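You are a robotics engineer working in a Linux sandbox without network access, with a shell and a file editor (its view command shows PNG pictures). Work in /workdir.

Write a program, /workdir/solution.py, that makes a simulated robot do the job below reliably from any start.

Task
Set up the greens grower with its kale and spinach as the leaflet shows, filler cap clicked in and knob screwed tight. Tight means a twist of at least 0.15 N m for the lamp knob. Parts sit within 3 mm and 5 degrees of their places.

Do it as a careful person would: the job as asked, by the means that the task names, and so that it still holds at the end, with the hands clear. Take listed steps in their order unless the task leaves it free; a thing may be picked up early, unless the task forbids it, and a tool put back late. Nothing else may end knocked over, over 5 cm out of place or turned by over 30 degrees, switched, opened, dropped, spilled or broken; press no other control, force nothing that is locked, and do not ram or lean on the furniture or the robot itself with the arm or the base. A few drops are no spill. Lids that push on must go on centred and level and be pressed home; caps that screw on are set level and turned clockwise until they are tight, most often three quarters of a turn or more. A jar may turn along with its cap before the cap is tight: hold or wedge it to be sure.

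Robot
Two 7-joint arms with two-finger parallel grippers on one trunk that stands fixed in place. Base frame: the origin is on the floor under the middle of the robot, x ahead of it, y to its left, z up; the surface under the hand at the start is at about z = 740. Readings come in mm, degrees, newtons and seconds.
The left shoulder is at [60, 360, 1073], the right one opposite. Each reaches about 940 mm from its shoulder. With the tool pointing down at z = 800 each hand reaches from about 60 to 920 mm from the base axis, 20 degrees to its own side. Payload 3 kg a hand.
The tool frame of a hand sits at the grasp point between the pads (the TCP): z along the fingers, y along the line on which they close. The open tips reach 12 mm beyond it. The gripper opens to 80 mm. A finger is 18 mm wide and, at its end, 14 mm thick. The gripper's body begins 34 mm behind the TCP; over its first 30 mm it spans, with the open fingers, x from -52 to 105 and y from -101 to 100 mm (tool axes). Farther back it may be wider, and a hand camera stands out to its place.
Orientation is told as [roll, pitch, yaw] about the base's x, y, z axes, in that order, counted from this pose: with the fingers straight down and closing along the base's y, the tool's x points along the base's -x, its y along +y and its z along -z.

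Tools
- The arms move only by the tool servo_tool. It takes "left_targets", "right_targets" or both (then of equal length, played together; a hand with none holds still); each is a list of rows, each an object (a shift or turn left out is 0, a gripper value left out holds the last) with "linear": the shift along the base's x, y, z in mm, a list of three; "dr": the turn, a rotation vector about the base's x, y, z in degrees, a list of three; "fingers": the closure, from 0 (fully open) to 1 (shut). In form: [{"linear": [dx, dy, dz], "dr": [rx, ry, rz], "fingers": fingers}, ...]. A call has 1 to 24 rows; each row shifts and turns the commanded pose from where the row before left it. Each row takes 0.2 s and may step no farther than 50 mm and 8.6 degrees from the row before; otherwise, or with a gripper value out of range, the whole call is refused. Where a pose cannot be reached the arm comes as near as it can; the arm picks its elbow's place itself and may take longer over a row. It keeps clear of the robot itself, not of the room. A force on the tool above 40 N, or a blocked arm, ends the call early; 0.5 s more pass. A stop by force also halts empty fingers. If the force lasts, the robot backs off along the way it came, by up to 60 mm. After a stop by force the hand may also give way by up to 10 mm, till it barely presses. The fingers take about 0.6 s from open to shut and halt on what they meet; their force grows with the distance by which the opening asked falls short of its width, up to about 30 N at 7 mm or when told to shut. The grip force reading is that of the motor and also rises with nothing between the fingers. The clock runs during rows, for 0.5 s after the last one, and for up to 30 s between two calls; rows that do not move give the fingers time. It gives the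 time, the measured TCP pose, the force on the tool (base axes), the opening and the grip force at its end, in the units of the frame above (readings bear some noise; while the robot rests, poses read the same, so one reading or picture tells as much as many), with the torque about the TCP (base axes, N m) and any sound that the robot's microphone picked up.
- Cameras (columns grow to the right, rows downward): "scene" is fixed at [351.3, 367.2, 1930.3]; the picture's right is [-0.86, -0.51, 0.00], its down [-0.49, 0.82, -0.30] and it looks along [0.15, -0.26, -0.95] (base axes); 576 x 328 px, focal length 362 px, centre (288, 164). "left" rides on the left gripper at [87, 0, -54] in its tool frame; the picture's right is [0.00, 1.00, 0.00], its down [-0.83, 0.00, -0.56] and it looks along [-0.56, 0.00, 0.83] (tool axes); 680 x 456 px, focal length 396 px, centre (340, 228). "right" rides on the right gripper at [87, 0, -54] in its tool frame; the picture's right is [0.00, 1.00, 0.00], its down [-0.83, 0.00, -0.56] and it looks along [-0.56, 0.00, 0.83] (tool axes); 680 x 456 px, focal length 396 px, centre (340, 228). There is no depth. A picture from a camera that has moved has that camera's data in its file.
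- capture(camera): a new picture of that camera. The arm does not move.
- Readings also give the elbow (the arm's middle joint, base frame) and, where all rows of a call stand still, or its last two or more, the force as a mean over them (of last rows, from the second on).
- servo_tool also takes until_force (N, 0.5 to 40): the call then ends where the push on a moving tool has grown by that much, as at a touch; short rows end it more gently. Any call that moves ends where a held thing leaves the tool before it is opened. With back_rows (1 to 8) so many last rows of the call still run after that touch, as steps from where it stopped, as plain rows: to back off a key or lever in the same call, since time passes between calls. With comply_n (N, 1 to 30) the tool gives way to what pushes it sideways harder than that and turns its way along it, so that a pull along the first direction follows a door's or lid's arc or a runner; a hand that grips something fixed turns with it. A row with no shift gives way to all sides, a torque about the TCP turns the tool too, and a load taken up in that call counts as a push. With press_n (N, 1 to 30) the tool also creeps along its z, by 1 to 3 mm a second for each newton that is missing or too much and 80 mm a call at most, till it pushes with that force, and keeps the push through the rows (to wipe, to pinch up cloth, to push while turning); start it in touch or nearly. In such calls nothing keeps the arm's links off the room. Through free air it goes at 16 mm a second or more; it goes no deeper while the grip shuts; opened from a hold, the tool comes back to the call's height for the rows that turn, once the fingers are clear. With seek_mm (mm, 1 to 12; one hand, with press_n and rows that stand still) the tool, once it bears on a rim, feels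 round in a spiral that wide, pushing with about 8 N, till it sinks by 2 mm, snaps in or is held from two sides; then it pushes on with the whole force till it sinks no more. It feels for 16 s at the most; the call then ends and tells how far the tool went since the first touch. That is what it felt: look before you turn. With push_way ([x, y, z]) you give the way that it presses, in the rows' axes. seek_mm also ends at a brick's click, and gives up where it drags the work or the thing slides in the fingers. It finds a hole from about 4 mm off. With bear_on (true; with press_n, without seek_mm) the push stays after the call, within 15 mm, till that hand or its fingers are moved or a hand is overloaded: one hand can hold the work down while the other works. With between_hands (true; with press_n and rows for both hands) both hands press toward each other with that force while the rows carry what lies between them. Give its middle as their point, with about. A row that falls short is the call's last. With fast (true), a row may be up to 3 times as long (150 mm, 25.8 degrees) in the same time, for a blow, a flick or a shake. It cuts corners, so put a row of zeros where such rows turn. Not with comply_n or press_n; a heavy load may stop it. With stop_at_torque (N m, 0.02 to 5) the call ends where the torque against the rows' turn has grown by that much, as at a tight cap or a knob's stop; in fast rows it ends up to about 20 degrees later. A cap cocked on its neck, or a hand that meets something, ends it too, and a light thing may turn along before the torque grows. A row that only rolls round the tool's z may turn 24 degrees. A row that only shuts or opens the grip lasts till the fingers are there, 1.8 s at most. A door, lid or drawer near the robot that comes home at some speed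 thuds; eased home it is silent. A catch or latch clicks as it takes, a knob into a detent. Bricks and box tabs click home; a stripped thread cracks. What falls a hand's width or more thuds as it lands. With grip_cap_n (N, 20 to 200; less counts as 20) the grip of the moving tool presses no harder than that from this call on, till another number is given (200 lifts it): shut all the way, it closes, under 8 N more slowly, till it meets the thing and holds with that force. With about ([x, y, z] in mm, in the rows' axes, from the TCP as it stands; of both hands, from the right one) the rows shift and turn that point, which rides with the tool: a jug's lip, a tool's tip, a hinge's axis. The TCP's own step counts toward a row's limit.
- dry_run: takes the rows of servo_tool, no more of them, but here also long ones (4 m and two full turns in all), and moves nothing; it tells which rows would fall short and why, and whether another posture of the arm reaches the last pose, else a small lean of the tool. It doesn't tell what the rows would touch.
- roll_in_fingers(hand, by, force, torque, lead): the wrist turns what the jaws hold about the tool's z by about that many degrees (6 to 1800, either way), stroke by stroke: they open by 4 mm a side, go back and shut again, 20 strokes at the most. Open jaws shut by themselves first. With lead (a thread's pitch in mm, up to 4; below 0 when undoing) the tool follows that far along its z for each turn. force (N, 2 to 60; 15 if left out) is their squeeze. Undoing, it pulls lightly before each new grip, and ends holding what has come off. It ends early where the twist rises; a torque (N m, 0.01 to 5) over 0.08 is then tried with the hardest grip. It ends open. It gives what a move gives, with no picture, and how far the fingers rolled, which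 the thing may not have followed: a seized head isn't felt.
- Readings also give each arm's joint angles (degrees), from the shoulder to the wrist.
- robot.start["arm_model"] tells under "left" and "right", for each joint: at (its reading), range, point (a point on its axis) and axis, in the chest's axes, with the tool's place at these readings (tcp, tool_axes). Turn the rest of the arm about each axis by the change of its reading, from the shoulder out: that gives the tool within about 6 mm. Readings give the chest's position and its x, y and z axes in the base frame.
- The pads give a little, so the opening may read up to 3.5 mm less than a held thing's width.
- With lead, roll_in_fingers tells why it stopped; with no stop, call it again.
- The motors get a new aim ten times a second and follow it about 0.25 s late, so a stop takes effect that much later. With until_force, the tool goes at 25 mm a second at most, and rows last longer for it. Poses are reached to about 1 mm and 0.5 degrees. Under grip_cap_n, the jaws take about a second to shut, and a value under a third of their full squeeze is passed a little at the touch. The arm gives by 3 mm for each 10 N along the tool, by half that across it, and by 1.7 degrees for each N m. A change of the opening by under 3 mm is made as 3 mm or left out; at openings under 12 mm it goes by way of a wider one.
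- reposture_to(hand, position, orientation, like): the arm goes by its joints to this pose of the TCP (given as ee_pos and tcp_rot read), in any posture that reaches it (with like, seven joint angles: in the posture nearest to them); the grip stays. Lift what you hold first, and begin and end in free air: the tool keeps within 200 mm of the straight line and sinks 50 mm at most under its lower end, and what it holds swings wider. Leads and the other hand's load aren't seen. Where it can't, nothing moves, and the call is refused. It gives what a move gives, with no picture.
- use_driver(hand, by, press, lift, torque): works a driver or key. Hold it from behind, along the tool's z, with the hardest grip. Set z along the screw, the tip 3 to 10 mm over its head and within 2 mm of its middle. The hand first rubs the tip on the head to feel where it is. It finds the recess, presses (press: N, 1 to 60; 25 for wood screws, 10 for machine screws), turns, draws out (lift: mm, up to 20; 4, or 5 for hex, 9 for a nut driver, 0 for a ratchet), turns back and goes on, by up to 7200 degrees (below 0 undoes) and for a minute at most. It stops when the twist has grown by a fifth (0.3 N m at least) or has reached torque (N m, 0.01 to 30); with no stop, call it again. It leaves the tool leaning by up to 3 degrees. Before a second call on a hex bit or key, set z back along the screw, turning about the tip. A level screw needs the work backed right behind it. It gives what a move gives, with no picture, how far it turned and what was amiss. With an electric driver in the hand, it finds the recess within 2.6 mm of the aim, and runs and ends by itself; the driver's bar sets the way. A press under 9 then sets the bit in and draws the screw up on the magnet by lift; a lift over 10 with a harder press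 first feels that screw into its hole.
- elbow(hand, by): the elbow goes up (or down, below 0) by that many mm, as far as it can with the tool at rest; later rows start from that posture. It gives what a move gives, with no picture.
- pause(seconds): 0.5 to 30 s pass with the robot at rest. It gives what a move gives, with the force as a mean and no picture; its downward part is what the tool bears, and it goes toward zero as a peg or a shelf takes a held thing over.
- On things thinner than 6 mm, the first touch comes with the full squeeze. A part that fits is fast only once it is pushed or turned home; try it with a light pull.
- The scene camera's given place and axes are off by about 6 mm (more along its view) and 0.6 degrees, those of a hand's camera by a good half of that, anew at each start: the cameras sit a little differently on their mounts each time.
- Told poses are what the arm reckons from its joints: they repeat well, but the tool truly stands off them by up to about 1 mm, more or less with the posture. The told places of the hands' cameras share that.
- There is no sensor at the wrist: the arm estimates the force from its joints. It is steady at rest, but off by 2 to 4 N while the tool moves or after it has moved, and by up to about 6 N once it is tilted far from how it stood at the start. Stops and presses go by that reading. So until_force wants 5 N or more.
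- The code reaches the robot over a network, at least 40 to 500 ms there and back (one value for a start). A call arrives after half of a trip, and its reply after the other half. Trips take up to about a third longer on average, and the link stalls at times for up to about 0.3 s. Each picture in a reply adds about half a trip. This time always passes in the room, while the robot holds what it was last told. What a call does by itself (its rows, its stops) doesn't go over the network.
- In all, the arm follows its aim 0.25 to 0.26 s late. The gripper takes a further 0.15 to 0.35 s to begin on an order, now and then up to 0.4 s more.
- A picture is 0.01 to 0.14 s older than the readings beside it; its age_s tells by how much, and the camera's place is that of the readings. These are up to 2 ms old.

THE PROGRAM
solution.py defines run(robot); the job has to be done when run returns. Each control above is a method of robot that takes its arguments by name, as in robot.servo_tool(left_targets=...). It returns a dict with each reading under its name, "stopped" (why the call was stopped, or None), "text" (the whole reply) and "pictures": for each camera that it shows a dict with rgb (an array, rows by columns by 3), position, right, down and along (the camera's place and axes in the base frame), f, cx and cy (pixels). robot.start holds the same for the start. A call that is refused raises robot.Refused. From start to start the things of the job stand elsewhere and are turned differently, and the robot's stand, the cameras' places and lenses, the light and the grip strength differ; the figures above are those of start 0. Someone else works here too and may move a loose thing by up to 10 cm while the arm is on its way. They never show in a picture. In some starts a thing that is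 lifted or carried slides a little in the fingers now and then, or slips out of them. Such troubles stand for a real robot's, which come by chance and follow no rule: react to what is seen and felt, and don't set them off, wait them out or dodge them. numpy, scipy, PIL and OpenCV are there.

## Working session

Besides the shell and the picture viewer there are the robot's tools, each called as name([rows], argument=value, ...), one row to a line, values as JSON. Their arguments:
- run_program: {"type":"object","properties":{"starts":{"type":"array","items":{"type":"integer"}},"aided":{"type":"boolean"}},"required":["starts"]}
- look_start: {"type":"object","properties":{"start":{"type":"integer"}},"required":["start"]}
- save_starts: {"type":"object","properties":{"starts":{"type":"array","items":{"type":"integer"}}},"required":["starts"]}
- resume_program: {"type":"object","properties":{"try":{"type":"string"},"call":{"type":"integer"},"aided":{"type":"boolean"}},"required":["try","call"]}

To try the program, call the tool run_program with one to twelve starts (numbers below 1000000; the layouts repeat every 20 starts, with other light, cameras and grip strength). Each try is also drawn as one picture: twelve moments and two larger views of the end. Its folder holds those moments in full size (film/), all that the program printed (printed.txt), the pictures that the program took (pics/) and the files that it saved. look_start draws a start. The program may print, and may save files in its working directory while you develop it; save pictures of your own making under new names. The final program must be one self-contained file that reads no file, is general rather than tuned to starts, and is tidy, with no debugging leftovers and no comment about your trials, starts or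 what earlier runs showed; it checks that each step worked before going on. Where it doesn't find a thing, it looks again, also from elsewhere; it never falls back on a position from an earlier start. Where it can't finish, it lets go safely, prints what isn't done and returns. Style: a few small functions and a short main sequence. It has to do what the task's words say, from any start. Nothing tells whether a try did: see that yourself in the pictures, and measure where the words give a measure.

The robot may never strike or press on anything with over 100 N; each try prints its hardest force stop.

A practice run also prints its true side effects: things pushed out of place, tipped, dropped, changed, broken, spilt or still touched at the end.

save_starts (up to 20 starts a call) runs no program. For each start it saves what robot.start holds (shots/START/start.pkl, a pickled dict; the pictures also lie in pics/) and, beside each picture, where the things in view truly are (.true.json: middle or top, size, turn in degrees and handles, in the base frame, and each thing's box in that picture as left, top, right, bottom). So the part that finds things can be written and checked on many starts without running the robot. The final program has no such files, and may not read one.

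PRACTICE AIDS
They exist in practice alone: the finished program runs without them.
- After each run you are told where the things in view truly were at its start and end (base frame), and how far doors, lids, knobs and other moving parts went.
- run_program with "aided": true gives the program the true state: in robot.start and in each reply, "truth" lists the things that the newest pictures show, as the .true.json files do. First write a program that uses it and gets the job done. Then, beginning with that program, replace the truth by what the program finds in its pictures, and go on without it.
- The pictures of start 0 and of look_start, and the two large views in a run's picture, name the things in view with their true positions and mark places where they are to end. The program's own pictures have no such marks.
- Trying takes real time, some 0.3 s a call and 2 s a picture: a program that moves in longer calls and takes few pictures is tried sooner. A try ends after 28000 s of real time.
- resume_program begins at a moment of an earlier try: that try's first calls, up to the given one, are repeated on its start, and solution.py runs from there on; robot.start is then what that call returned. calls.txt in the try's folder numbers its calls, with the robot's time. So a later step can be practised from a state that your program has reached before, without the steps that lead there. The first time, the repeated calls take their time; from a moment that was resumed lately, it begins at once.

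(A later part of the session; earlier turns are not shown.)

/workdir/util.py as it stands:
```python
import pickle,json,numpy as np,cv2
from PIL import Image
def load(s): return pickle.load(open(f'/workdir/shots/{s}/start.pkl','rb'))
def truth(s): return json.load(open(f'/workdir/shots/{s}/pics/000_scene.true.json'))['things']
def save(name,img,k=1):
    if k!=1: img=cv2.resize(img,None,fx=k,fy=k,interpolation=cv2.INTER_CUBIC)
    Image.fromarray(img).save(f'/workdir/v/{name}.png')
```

View /workdir/v/scenes0.png

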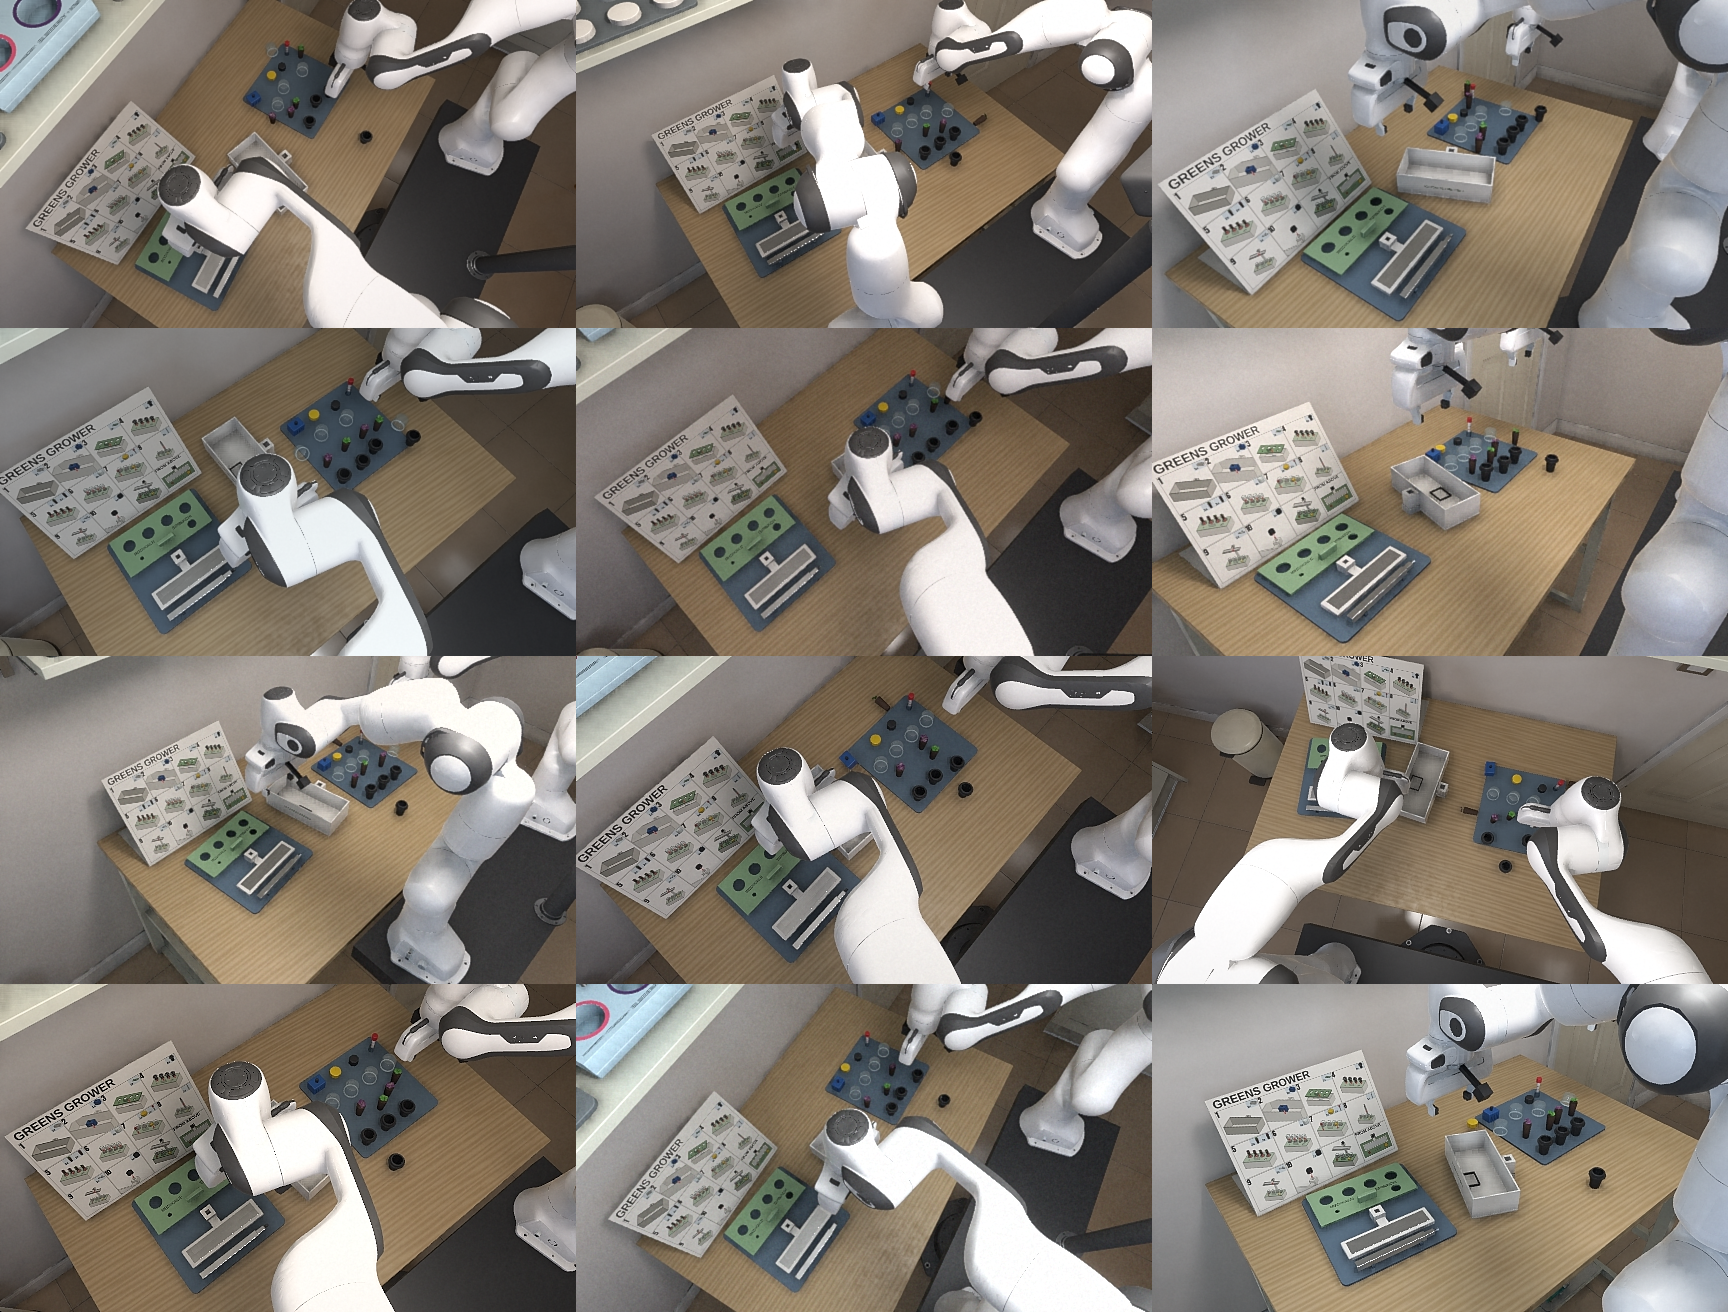

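View /workdir/v/scenes1.png

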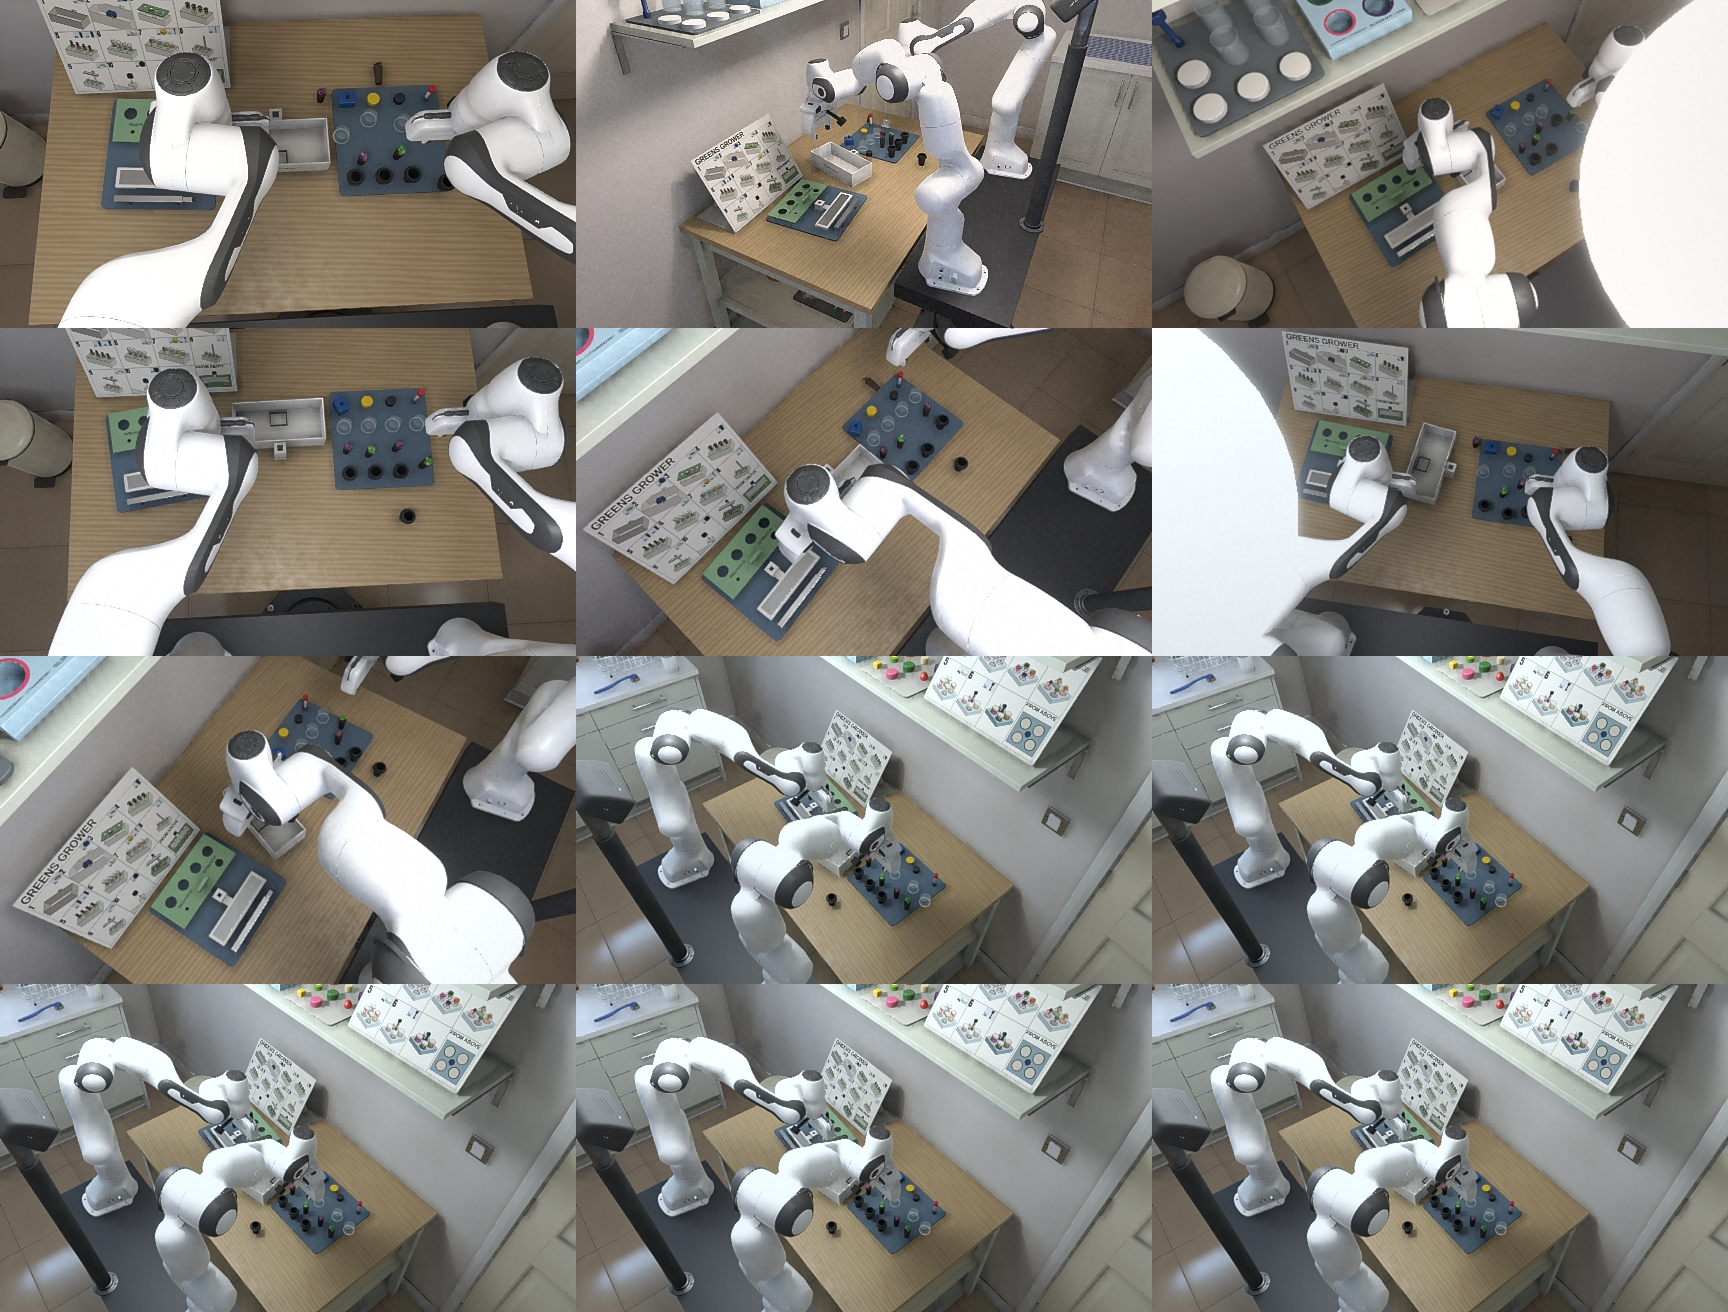

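```bash
cd /workdir; python3 -c "
from util import *
for s in range(20):
  d=load(s)
  print('---',s,d['left_ee_pos'],d['left_tcp_rot'],d['right_ee_pos'],d['right_tcp_rot'],d['chest position'],d['pictures']['left']['f'],d['pictures']['right']['f'],d['pictures']['left']['rgb'].shape)
  print('; '.join(f\"{t['name'].split()[0][:5]}{t['name'].split()[1][:2]} {t['centre'][0]:.0f},{t['centre'][1]:.0f},{t['centre'][2]:.0f}\"+(f\" y{t['yaw']:.0f}\" if t['name'] in('grower tank','planting deck','water pump') else '')+(f\" T{t['tilt']}\" if t['tilt'] else '') for t in truth(s)))
"
```

```text
--- 0 [560.3, 324.7, 1102.0] [0.0, 0.1, 0.0] [490.9, -219.5, 995.9] [0.0, 0.0, 0.0] [0.0, -0.0, 1073.0] 396.2 396.2 (456, 680, 3)
groweta 565,81,775 y164; waterpu 762,-115,771 y-111; plantde 722,420,765 y-85; netba 543,-132,774; kalepl 662,-82,765; cleardo 678,-142,767; netba 564,-215,774; kalepl 617,-132,773; cleardo 696,-213,767; netba 543,-276,774; spinapl 713,-364,773; cleardo 674,-311,767; netba 349,-187,766; spinapl 620,-171,773; cleardo 818,-327,764 T15; waterga 763,-348,784
--- 1 [636.1, 183.3, 996.6] [0.0, 0.0, 0.0] [577.4, -282.8, 1006.4] [0.0, 0.0, 0.1] [-0.1, -0.1, 1073.3] 396.2 396.2 (456, 680, 3)
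groweta 570,8,775 y177; waterpu 726,-159,771 y-93; plantde 679,343,765 y-94; netba 493,-182,774; kalepl 544,-315,773; cleardo 641,-182,767; netba 493,-254,774; kalepl 578,-133,765; cleardo 641,-254,767; netba 493,-326,774; spinapl 494,-462,751 T86; cleardo 641,-326,767; netba 412,-252,766; spinapl 567,-254,773; cleardo 599,-397,767; waterga 713,-398,784
--- 2 [589.9, 360.5, 1074.2] [0.0, 0.0, 0.1] [529.9, -193.1, 1002.1] [0.0, 0.1, 0.1] [-0.1, 0.3, 1073.1] 396.2 396.2 (456, 680, 3)
groweta 581,153,775 y-159; waterpu 713,-32,771 y-90; plantde 674,437,765 y-91; netba 493,-32,774; kalepl 704,-204,773; cleardo 641,-32,767; netba 493,-104,774; kalepl 561,-1,773; cleardo 641,-104,767; netba 493,-176,774; spinapl 749,-274,773; cleardo 641,-176,767; netba 460,-264,774; spinapl 578,-62,773; cleardo 581,-251,767; waterga 713,-248,784
--- 3 [502.8, 232.0, 1085.8] [0.0, 0.1, 0.0] [647.3, -245.3, 1007.1] [0.0, 0.0, 0.1] [-0.0, 0.1, 1073.0] 396.2 396.2 (456, 680, 3)
groweta 803,97,775 y-179; waterpu 813,-82,771 y-90; plantde 784,420,765 y-90; netba 593,-82,774; kalepl 667,-226,773; cleardo 734,-38,766 T21; netba 593,-154,774; kalepl 659,-76,773; cleardo 748,-130,767; netba 609,-219,774; spinapl 660,-278,773; cleardo 741,-226,767; netba 560,-326,774; spinapl 667,-154,773; cleardo 628,-347,764 T16; waterga 813,-298,784
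--- 4 [491.3, 149.5, 1022.0] [0.0, 0.0, 0.1] [533.2, -291.7, 1006.8] [0.0, 0.0, 0.0] [-0.1, -0.0, 1073.1] 396.2 396.2 (456, 680, 3)
groweta 584,53,775 y-8; waterpu 763,-132,771 y-90; plantde 733,405,765 y-93; netba 543,-132,774; kalepl 637,-135,773; cleardo 691,-132,767; netba 543,-204,774; kalepl 624,-198,773; cleardo 691,-204,767; netba 542,-296,774; spinapl 626,-379,773; cleardo 691,-276,767; netba 508,-375,774; spinapl 639,-320,773; cleardo 686,-379,767; waterga 763,-348,784
--- 5 [583.5, 221.4, 1094.1] [0.0, 0.1, 0.1] [606.2, -222.0, 1089.6] [0.0, 0.0, 0.1] [0.2, -0.0, 1073.0] 396.2 396.2 (456, 680, 3)
groweta 693,100,775 y-17; waterpu 813,-82,771 y-90; plantde 774,429,765 y-90; netba 615,-84,774; kalepl 667,-226,773; cleardo 741,-82,767; netba 593,-154,774; kalepl 669,-92,773; cleardo 741,-154,767; netba 593,-226,774; spinapl 653,-345,765; cleardo 741,-226,767; netba 482,-260,766; spinapl 648,-166,773; cleardo 740,-324,767; waterga 813,-298,784
--- 6 [544.4, 413.7, 1033.8] [0.0, 0.0, 0.1] [509.4, -106.6, 1075.3] [0.0, 0.0, 0.0] [0.0, 0.0, 1072.8] 396.2 396.2 (456, 680, 3)
groweta 613,201,775 y-169; waterpu 713,18,771 y-90; plantde 668,516,765 y-82; netba 493,18,774; kalepl 571,-147,773; cleardo 641,18,767; netba 493,-54,774; kalepl 567,18,773; cleardo 641,-54,767; netba 493,-126,774; spinapl 784,-133,751 T86; cleardo 641,-126,767; netba 373,-2,766; spinapl 588,-60,773; cleardo 585,-245,765 T18; waterga 713,-198,784
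--- 7 [641.4, 191.7, 1041.1] [0.0, 0.0, 0.0] [566.1, -283.3, 1082.8] [0.0, 0.0, 0.0] [0.0, 0.2, 1073.0] 396.2 396.2 (456, 680, 3)
groweta 687,59,775 y176; waterpu 775,-76,767 y174 T16; plantde 720,313,765 y-89; netba 543,-132,774; kalepl 642,-267,773; cleardo 691,-132,767; netba 543,-204,774; kalepl 633,-150,773; cleardo 691,-204,767; netba 523,-281,774; spinapl 833,-301,751 T86; cleardo 691,-276,767; netba 452,-235,766; spinapl 596,-264,773; cleardo 691,-348,767; waterga 763,-348,784
--- 8 [584.5, 309.0, 1054.2] [0.0, 0.0, 0.0] [571.6, -173.3, 1072.6] [0.0, 0.0, -0.1] [0.0, 0.1, 1072.9] 396.2 396.2 (456, 680, 3)
groweta 717,207,775 y174; waterpu 829,-2,771 y-173; plantde 768,527,765 y-81; netba 677,-171,774; kalepl 661,33,751 T86; cleardo 741,-32,767; netba 571,-40,774; kalepl 644,-50,773; cleardo 741,-104,767; netba 593,-176,774; spinapl 844,-319,751 T86; cleardo 741,-176,767; netba 492,-117,766; spinapl 667,-104,773; cleardo 756,-283,767; waterga 813,-248,784
--- 9 [517.4, 211.7, 1096.5] [0.0, 0.0, 0.1] [527.6, -289.9, 1022.0] [0.0, 0.0, 0.0] [-0.0, 0.0, 1073.0] 396.2 396.2 (456, 680, 3)
groweta 592,73,775 y6; waterpu 713,-132,771 y-90; plantde 680,330,765 y-89; netba 493,-132,774; kalepl 567,-276,773; cleardo 641,-132,767; netba 493,-204,774; kalepl 572,-174,773; cleardo 641,-204,767; netba 493,-276,774; spinapl 588,-324,773; cleardo 641,-276,767; netba 394,-144,766; spinapl 548,-234,773; cleardo 641,-348,767; waterga 713,-348,784
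--- 10 [482.2, 231.2, 1103.1] [0.0, 0.0, 0.1] [531.0, -235.0, 1016.3] [0.0, 0.0, 0.1] [0.1, -0.0, 1073.1] 396.2 396.2 (456, 680, 3)
groweta 571,75,775 y172; waterpu 763,-132,771 y-90; plantde 728,379,765 y-95; netba 543,-132,774; kalepl 617,-276,773; cleardo 691,-132,767; netba 543,-204,774; kalepl 631,-113,773; cleardo 691,-204,767; netba 525,-299,774; spinapl 590,-360,773; cleardo 691,-276,767; netba 397,-256,766; spinapl 595,-193,773; cleardo 691,-348,767; waterga 763,-348,784
--- 11 [597.6, 311.2, 1056.5] [0.0, -0.1, 0.0] [608.5, -216.4, 1090.2] [-0.1, 0.0, 0.1] [0.1, -0.1, 1072.8] 396.2 396.2 (456, 680, 3)
groweta 619,171,775 y156; waterpu 813,-32,771 y-90; plantde 768,462,765 y-97; netba 593,-32,774; kalepl 667,-176,773; cleardo 744,-8,767; netba 593,-104,774; kalepl 676,-47,773; cleardo 776,-107,767; netba 593,-176,774; spinapl 667,-248,773; cleardo 741,-176,767; netba 420,-38,766; spinapl 660,-133,773; cleardo 720,-296,765 T17; waterga 813,-248,784
--- 12 [500.4, 275.4, 1080.3] [0.0, 0.0, 0.0] [507.4, -184.2, 1034.0] [0.1, 0.0, 0.0] [-0.0, -0.0, 1073.0] 396.2 396.2 (456, 680, 3)
groweta 605,160,775 y-90; waterpu 713,-32,771 y-90; plantde 678,455,765 y-93; netba 493,-32,774; kalepl 542,-56,773; cleardo 616,-11,767; netba 493,-104,774; kalepl 725,37,765; cleardo 659,-88,767; netba 493,-176,774; spinapl 788,-128,751 T86; cleardo 641,-176,767; netba 469,-260,774; spinapl 553,-151,773; cleardo 626,-242,767; waterga 713,-248,784
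--- 13 [645.1, 148.0, 996.4] [0.0, 0.0, 0.1] [491.8, -297.3, 1053.4] [0.0, 0.0, 0.0] [0.0, -0.1, 1072.9] 396.2 396.2 (456, 680, 3)
groweta 639,-3,775 y164; waterpu 722,-192,771 y38; plantde 668,297,765 y-85; netba 493,-182,774; kalepl 593,-293,773; cleardo 641,-182,767; netba 493,-254,774; kalepl 568,-238,773; cleardo 641,-254,767; netba 493,-326,774; spinapl 757,-464,751 T86; cleardo 641,-326,767; netba 352,-197,766; spinapl 544,-283,773; cleardo 648,-442,766 T21; waterga 713,-398,784
--- 14 [597.2, 155.6, 1040.1] [0.0, 0.0, 0.0] [502.2, -329.7, 1082.2] [0.0, 0.1, 0.0] [0.1, -0.2, 1072.9] 396.2 396.2 (456, 680, 3)
groweta 607,4,775 y-177; waterpu 724,-182,771 y125; plantde 673,299,765 y-88; netba 493,-182,774; kalepl 585,-270,773; cleardo 641,-182,767; netba 493,-254,774; kalepl 552,-171,773; cleardo 642,-266,767; netba 577,-340,774; spinapl 567,-398,773; cleardo 641,-326,767; netba 340,-245,766; spinapl 553,-227,773; cleardo 514,-416,767; waterga 713,-398,784
--- 15 [559.6, 260.9, 1086.8] [0.0, -0.1, 0.1] [576.4, -301.7, 1037.6] [0.0, 0.0, 0.0] [-0.0, 0.1, 1073.0] 396.2 396.2 (456, 680, 3)
groweta 683,110,775 y91; waterpu 752,-75,771 y24; plantde 721,472,765 y-82; netba 543,-82,774; kalepl 617,-226,773; cleardo 691,-82,767; netba 543,-154,774; kalepl 617,-82,773; cleardo 691,-154,767; netba 543,-226,774; spinapl 563,-300,773; cleardo 691,-226,767; netba 415,-235,766; spinapl 604,-146,773; cleardo 691,-298,767; waterga 763,-298,784
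--- 16 [485.2, 380.7, 1065.9] [0.0, 0.0, 0.1] [625.1, -106.0, 1094.6] [0.0, 0.0, 0.0] [-0.1, 0.1, 1073.0] 396.2 396.2 (456, 680, 3)
groweta 605,210,775 y-90; waterpu 707,31,771 y-60; plantde 678,539,765 y-85; netba 480,22,774; kalepl 574,-170,773; cleardo 641,18,767; netba 482,-55,774; kalepl 581,42,773; cleardo 641,-54,767; netba 509,-167,774; spinapl 782,-141,751 T86; cleardo 641,-126,767; netba 374,-91,766; spinapl 563,-21,773; cleardo 641,-198,767; waterga 713,-198,784
--- 17 [470.3, 219.8, 1065.7] [0.1, 0.0, 0.0] [517.9, -264.5, 1063.9] [0.0, -0.1, 0.1] [-0.0, -0.0, 1073.0] 396.2 396.2 (456, 680, 3)
groweta 667,109,775 y172; waterpu 763,-82,771 y-90; plantde 717,423,765 y-94; netba 543,-82,774; kalepl 639,-197,773; cleardo 674,-64,767; netba 527,-162,774; kalepl 774,-24,765; cleardo 691,-154,767; netba 543,-226,774; spinapl 799,-369,751 T86; cleardo 691,-226,767; netba 481,-356,758 T78; spinapl 599,-140,773; cleardo 588,-311,767; waterga 763,-298,784
--- 18 [562.5, 188.0, 1020.9] [0.0, 0.0, 0.1] [530.5, -274.6, 1044.1] [0.0, 0.0, 0.0] [0.0, 0.1, 1072.9] 396.2 396.2 (456, 680, 3)
groweta 602,106,775 y162; waterpu 689,-85,771 y55; plantde 671,400,765 y-89; netba 493,-82,774; kalepl 547,-238,773; cleardo 617,-79,767; netba 493,-154,774; kalepl 567,-82,773; cleardo 641,-154,767; netba 471,-213,774; spinapl 567,-298,773; cleardo 641,-226,767; netba 379,-209,766; spinapl 580,-154,773; cleardo 641,-298,767; waterga 713,-298,784
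--- 19 [525.9, 114.0, 997.2] [0.0, 0.1, 0.0] [531.1, -249.7, 1000.8] [0.0, 0.0, 0.1] [-0.0, 0.0, 1072.9] 396.2 396.2 (456, 680, 3)
groweta 598,27,775 y12; waterpu 763,-132,771 y-90; plantde 716,299,765 y-95; netba 543,-132,774; kalepl 601,-298,773; cleardo 691,-132,767; netba 543,-204,774; kalepl 613,-110,773; cleardo 670,-213,767; netba 543,-276,774; spinapl 600,-361,773; cleardo 682,-310,767; netba 388,-160,766; spinapl 595,-217,773; cleardo 676,-384,767; waterga 763,-348,784
```

View /workdir/v/l0.png

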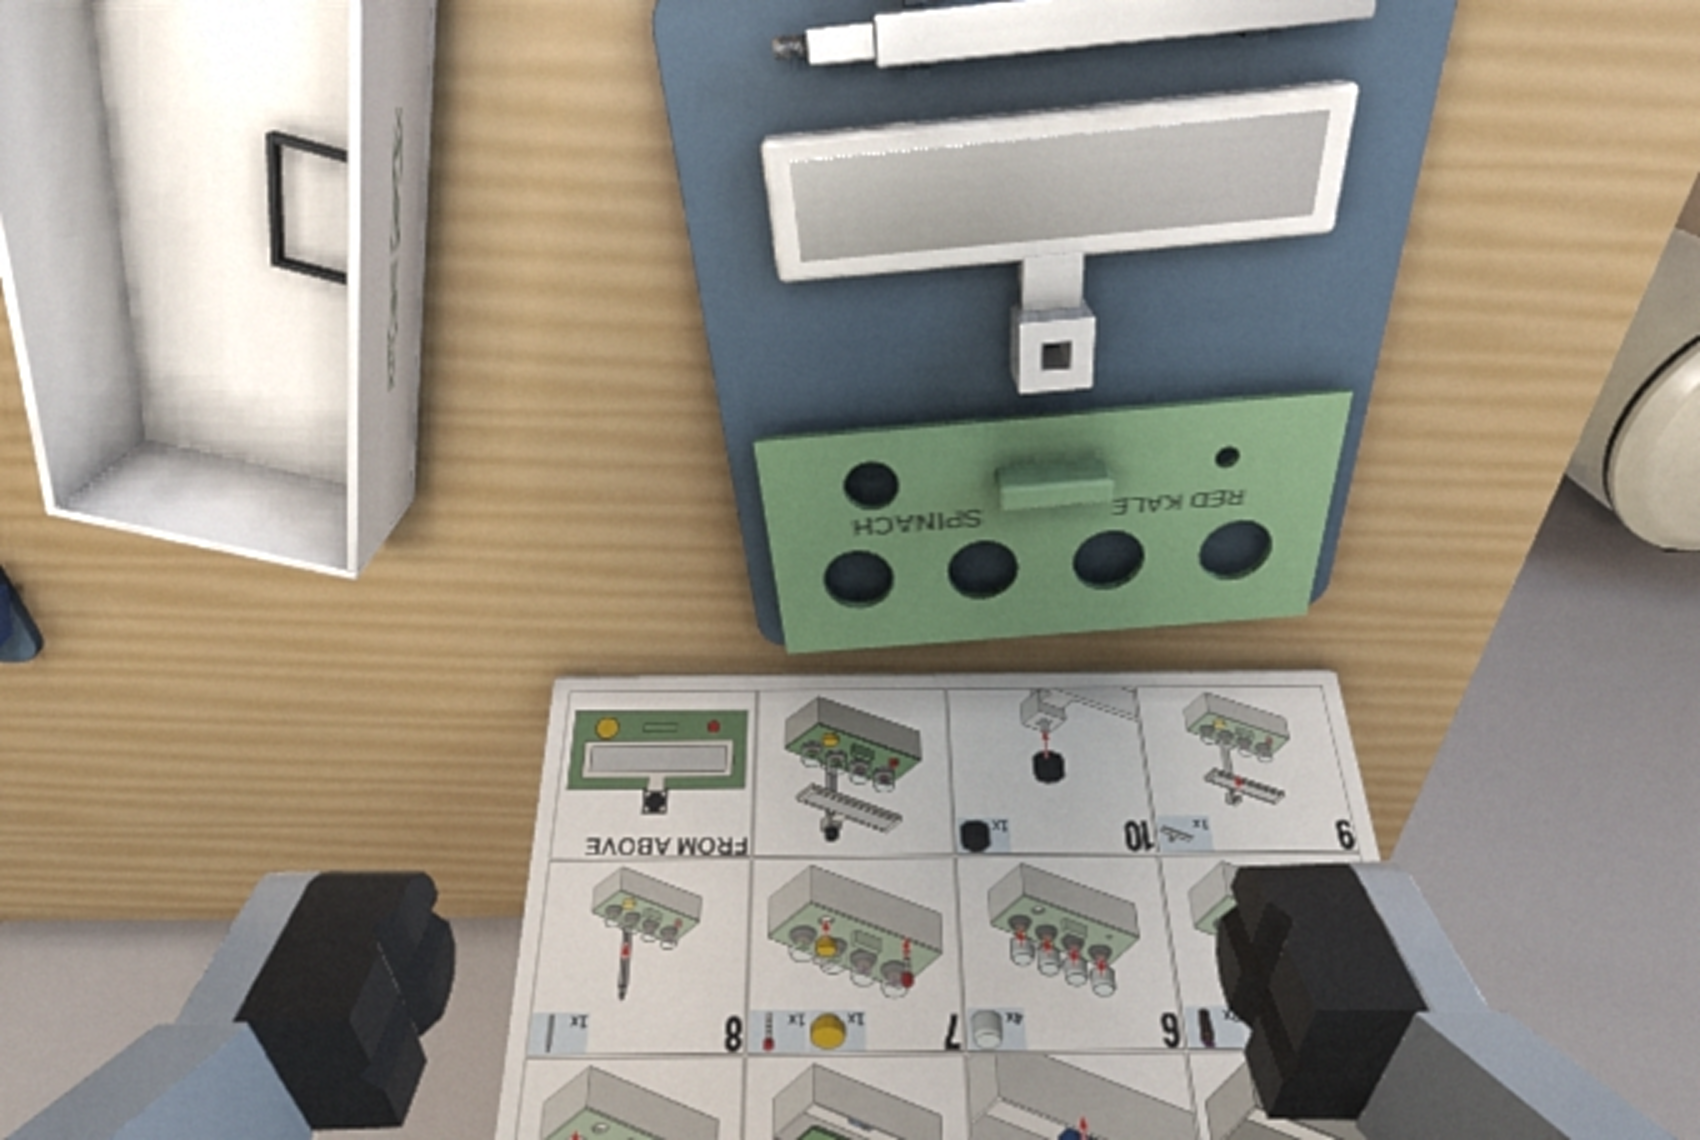

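```bash
cd /workdir; cat > explib.py <<'E'
import numpy as np, pickle
from scipy.spatial.transform import Rotation as Rot
R0=np.diag([-1.,1.,-1.])
def rot(rpy): return Rot.from_euler('xyz',rpy,degrees=True).as_matrix()
class Arm:
    def __init__(s,robot,h):
        s.r=robot;s.h=h;s.last=robot.start
        s.p=np.array(robot.start[h+'_ee_pos'],float);s.R=rot(robot.start[h+'_tcp_rot'])
    def go(s,p,rpy=None,f=None,step=40,**kw):
        R=s.R if rpy is None else rot(rpy)
        d=np.array(p,float)-s.p; rv=Rot.from_matrix(R@s.R.T).as_rotvec(degrees=True)
        n=int(max(1,np.ceil(np.linalg.norm(d)/step),np.ceil(np.linalg.norm(rv)/8)))
        row={'linear':list(d/n),'dr':list(rv/n)}
        if f is not None: row['fingers']=f
        while n>0:
            k=min(24,n);n-=k
            s.last=s.r.servo_tool(**{s.h+'_targets':[row]*k},**kw)
        s.p=np.array(p,float);s.R=R
        print(s.h,'go',np.round(p,1),rpy,'->',s.last[s.h+'_ee_pos'],s.last[s.h+'_tcp_rot'],s.last['stopped'],s.last[s.h+'_joint angles'],s.last['time_s'],list(s.last['pictures']))
        return s.last
E
cat explib.py > solution.py; cat >> solution.py <<'E'
def run(robot):
    L=Arm(robot,'left')
    L.go([640,420,1102],[0,0,0])
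    for y in (400,):
        r=L.go([640,y,1030],[0,-20,0]); print(r['text']); print(r.keys())
        r=robot.capture(camera='left');print(r['text'])
    for z,x in ((1000,770),(930,730)):
      for y in (510,400,290):
        L.go([x,y,z],[0,-30,0]); robot.capture(camera='left')
E
```

```text
(no output)
```

run_program(starts=[0], aided=true)

```text
start 0: the program ran to its end; ended at 13 s after 15 calls; force stops 0; side effects: none; picture: runs/002_start0/film.png
truly, at the start (base frame, mm): grower tank middle [565.0, 81.0, 775.0], turned 164.0 degrees; water pump middle [762.0, -115.0, 771.0], turned -111.0 degrees; planting deck middle [722.0, 420.0, 765.0], turned -85.0 degrees; net basket middle [543.0, -132.0, 774.0], turned -90.0 degrees; kale plug middle [662.0, -82.0, 765.0], turned 172.0 degrees; clear dome middle [678.0, -142.0, 767.0], turned -127.0 degrees; net basket middle [564.0, -215.0, 774.0], turned 15.0 degrees; kale plug middle [617.0, -132.0, 773.0], turned -90.0 degrees; clear dome middle [696.0, -213.0, 767.0], turned -76.0 degrees; net basket middle [543.0, -276.0, 774.0], turned -90.0 degrees; spinach plug middle [713.0, -364.0, 773.0], turned 5.0 degrees; clear dome middle [674.0, -311.0, 767.0], turned 98.0 degrees; net basket middle [349.0, -187.0, 766.0], turned -85.0 degrees; spinach plug middle [620.0, -171.0, 773.0], turned -93.0 degrees; clear dome middle [818.0, -327.0, 764.0], turned -176.0 degrees; water gauge middle [763.0, -348.0, 784.0], turned -90.0 degrees
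truly, at the end (base frame, mm): grower tank middle [565.0, 81.0, 775.0], turned 164.0 degrees; water pump middle [762.0, -115.0, 771.0], turned -111.0 degrees; planting deck middle [722.0, 420.0, 765.0], turned -85.0 degrees; net basket middle [543.0, -132.0, 774.0], turned -90.0 degrees; kale plug middle [662.0, -82.0, 765.0], turned 172.0 degrees; clear dome middle [678.0, -142.0, 767.0], turned -127.0 degrees; net basket middle [564.0, -215.0, 774.0], turned 15.0 degrees; kale plug middle [617.0, -132.0, 773.0], turned -90.0 degrees; clear dome middle [696.0, -213.0, 767.0], turned -76.0 degrees; net basket middle [543.0, -276.0, 774.0], turned -90.0 degrees; spinach plug middle [713.0, -364.0, 773.0], turned 5.0 degrees; clear dome middle [674.0, -311.0, 767.0], turned 98.0 degrees; net basket middle [349.0, -187.0, 766.0], turned -85.0 degrees; spinach plug middle [620.0, -171.0, 773.0], turned -93.0 degrees; clear dome middle [818.0, -327.0, 764.0], turned -176.0 degrees; water gauge middle [763.0, -348.0, 784.0], turned -90.0 degrees
left go [ 640  420 1102] [0, 0, 0] -> [639.6, 420.0, 1101.6] [-0.1, 0.2, -0.1] None [-4.5, 5.0, -1.5, 107.7, 0.2, 67.5, -6.2] 1.4 []
left go [ 640  400 1030] [0, -20, 0] -> [640.1, 400.2, 1030.3] [0.0, -20.0, 0.1] None [-3.5, 0.7, -0.6, 130.9, 2.9, 28.5, -6.3] 2.6 []
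time_s: 2.6
left_ee_pos: [640.1, 400.2, 1030.3]
left_tcp_rot: [0.0, -20.0, 0.1]
left_wrist_force: [-0.7, -0.1, 1.4]
left_moment: [0.05, -0.09, -0.01]
left_finger_gap: 80.1
left_finger_force: 0.1
left_joint angles: [-3.5, 0.7, -0.6, 130.9, 2.9, 28.5, -6.3]
left_elbow: [146.0, 366.0, 1388.0]
right_ee_pos: [490.7, -219.4, 995.9]
right_tcp_rot: [0.0, 0.0, 0.0]
right_wrist_force: [0.0, 0.8, -0.1]
right_moment: [-0.07, 0.0, -0.07]
right_finger_gap: 80.1
right_finger_force: 0.1
right_joint angles: [12.7, -10.4, 5.4, 142.4, 1.3, 48.0, 17.1]
right_elbow: [82.1, -347.0, 1399.0]
left joints allow a turn about the tool's z of: [200.0, -120.0]
chest position: [-0.1, -0.0, 1073.0]
chest axes: [[1.0, 0.0001, 0.0001], [-0.0001, 1.0, 0.0], [-0.0001, 0.0, 1.0]]
dict_keys(['stopped', 'text', 'time_s', 'left_ee_pos', 'left_tcp_rot', 'left_wrist_force', 'left_moment', 'left_finger_gap', 'left_finger_force', 'left_joint angles', 'left_elbow', 'right_ee_pos', 'right_tcp_rot', 'right_wrist_force', 'right_moment', 'right_finger_gap', 'right_finger_force', 'right_joint angles', 'right_elbow', "left joints allow a turn about the tool's z of", 'chest position', 'chest axes', 'truth', 'pictures'])
taken
left go [ 770  510 1000] [0, -30, 0] -> [769.5, 510.0, 1000.7] [0.1, -29.8, 0.2] None [-12.5, 24.0, 0.8, 106.7, 15.3, 20.7, -24.6] 5.0 []
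left go [ 770  400 1000] [0, -30, 0] -> [769.3, 400.7, 999.7] [0.0, -29.9, 0.2] None [0.0, 21.8, -3.2, 111.0, 8.0, 17.5, -9.5] 7.1 []
left go [ 770  290 1000] [0, -30, 0] -> [769.7, 290.4, 999.9] [0.1, -29.9, 0.2] None [14.1, 22.4, -8.9, 110.4, -0.9, 17.8, 7.8] 8.4 []
left go [730 510 930] [0, -30, 0] -> [729.3, 510.7, 929.7] [-0.1, -30.0, 0.0] None [-21.1, 25.7, 9.7, 116.7, 16.3, 9.0, -28.9] 10.3 []
left go [730 400 930] [0, -30, 0] -> [729.5, 400.7, 929.8] [0.1, -29.9, 0.1] None [-2.5, 23.4, 0.1, 120.9, 10.9, 5.9, -12.9] 11.7 []
left go [730 290 930] [0, -30, 0] -> [729.3, 290.1, 929.3] [0.1, -29.9, 0.1] None [18.7, 24.3, -12.3, 120.5, 4.9, 6.1, 4.3] 13.2 []
```

```bash
cd /workdir; ls -R runs/002_start0 | head -80; cat runs/002_start0/calls.txt; python3 -c "
from util import *
import glob
fs=sorted(glob.glob('runs/002_start0/pics/*left.png'));print(fs)
im=[np.array(Image.open(f).convert('RGB'))[::-1,::-1] for f in fs]
save('leaf',np.vstack([np.hstack(im[-6:-3]),np.hstack(im[-3:])]))
save('leaf0',im[-7].copy(),2)
"
```

```text
runs/002_start0:
calls.txt
film
film.png
pics
printed.txt
solution.py

runs/002_start0/film:
00_0s.png
01_0s.png
02_5s.png
03_5s.png
04_5s.png
05_5s.png
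06_10s.png
07_10s.png
08_10s.png
09_10s.png
10_13s.png
11_13s.png

runs/002_start0/pics:
000_left.json
000_left.png
000_right.json
000_right.png
000_scene.json
000_scene.png
003_left.json
003_left.png
006_left.json
006_left.png
008_left.json
008_left.png
010_left.json
010_left.png
013_left.json
013_left.png
015_left.json
015_left.png
017_left.json
017_left.png
1 1.4 s servo_tool
2 2.6 s servo_tool
3 2.6 s capture
4 5.0 s servo_tool
5 5.1 s capture
6 7.1 s servo_tool
7 7.2 s capture
8 8.4 s servo_tool
9 8.5 s capture
10 10.3 s servo_tool
11 10.4 s capture
12 11.7 s servo_tool
13 11.8 s capture
14 13.2 s servo_tool
15 13.3 s capture
['runs/002_start0/pics/000_left.png', 'runs/002_start0/pics/003_left.png', 'runs/002_start0/pics/006_left.png', 'runs/002_start0/pics/008_left.png', 'runs/002_start0/pics/010_left.png', 'runs/002_start0/pics/013_left.png', 'runs/002_start0/pics/015_left.png', 'runs/002_start0/pics/017_left.png']
```

View /workdir/v/leaf.png

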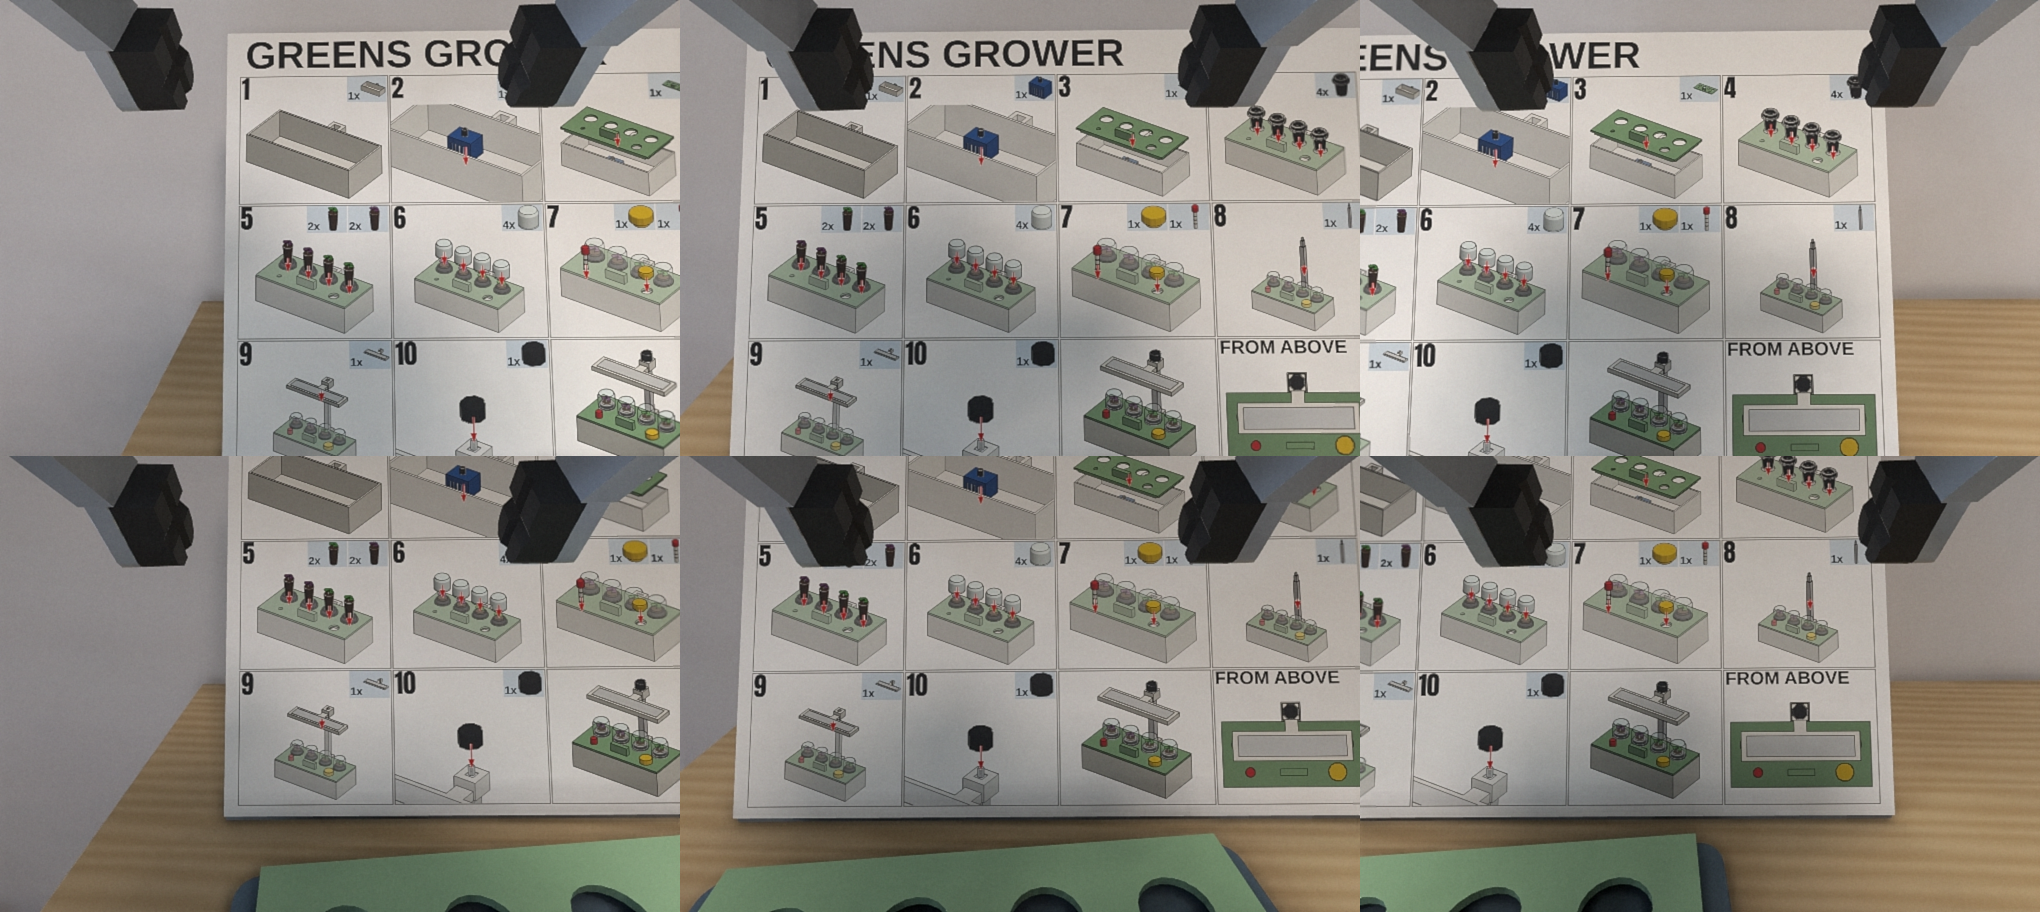

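```bash
cd /workdir; python3 -c "
from util import *
im=np.array(Image.open('runs/002_start0/pics/008_left.png').convert('RGB'))[::-1,::-1]
im=np.clip(im*1.35,0,255).astype(np.uint8)
save('leafz',im[60:345,70:680].copy(),3.2)
"
```

```text
(no output)
```

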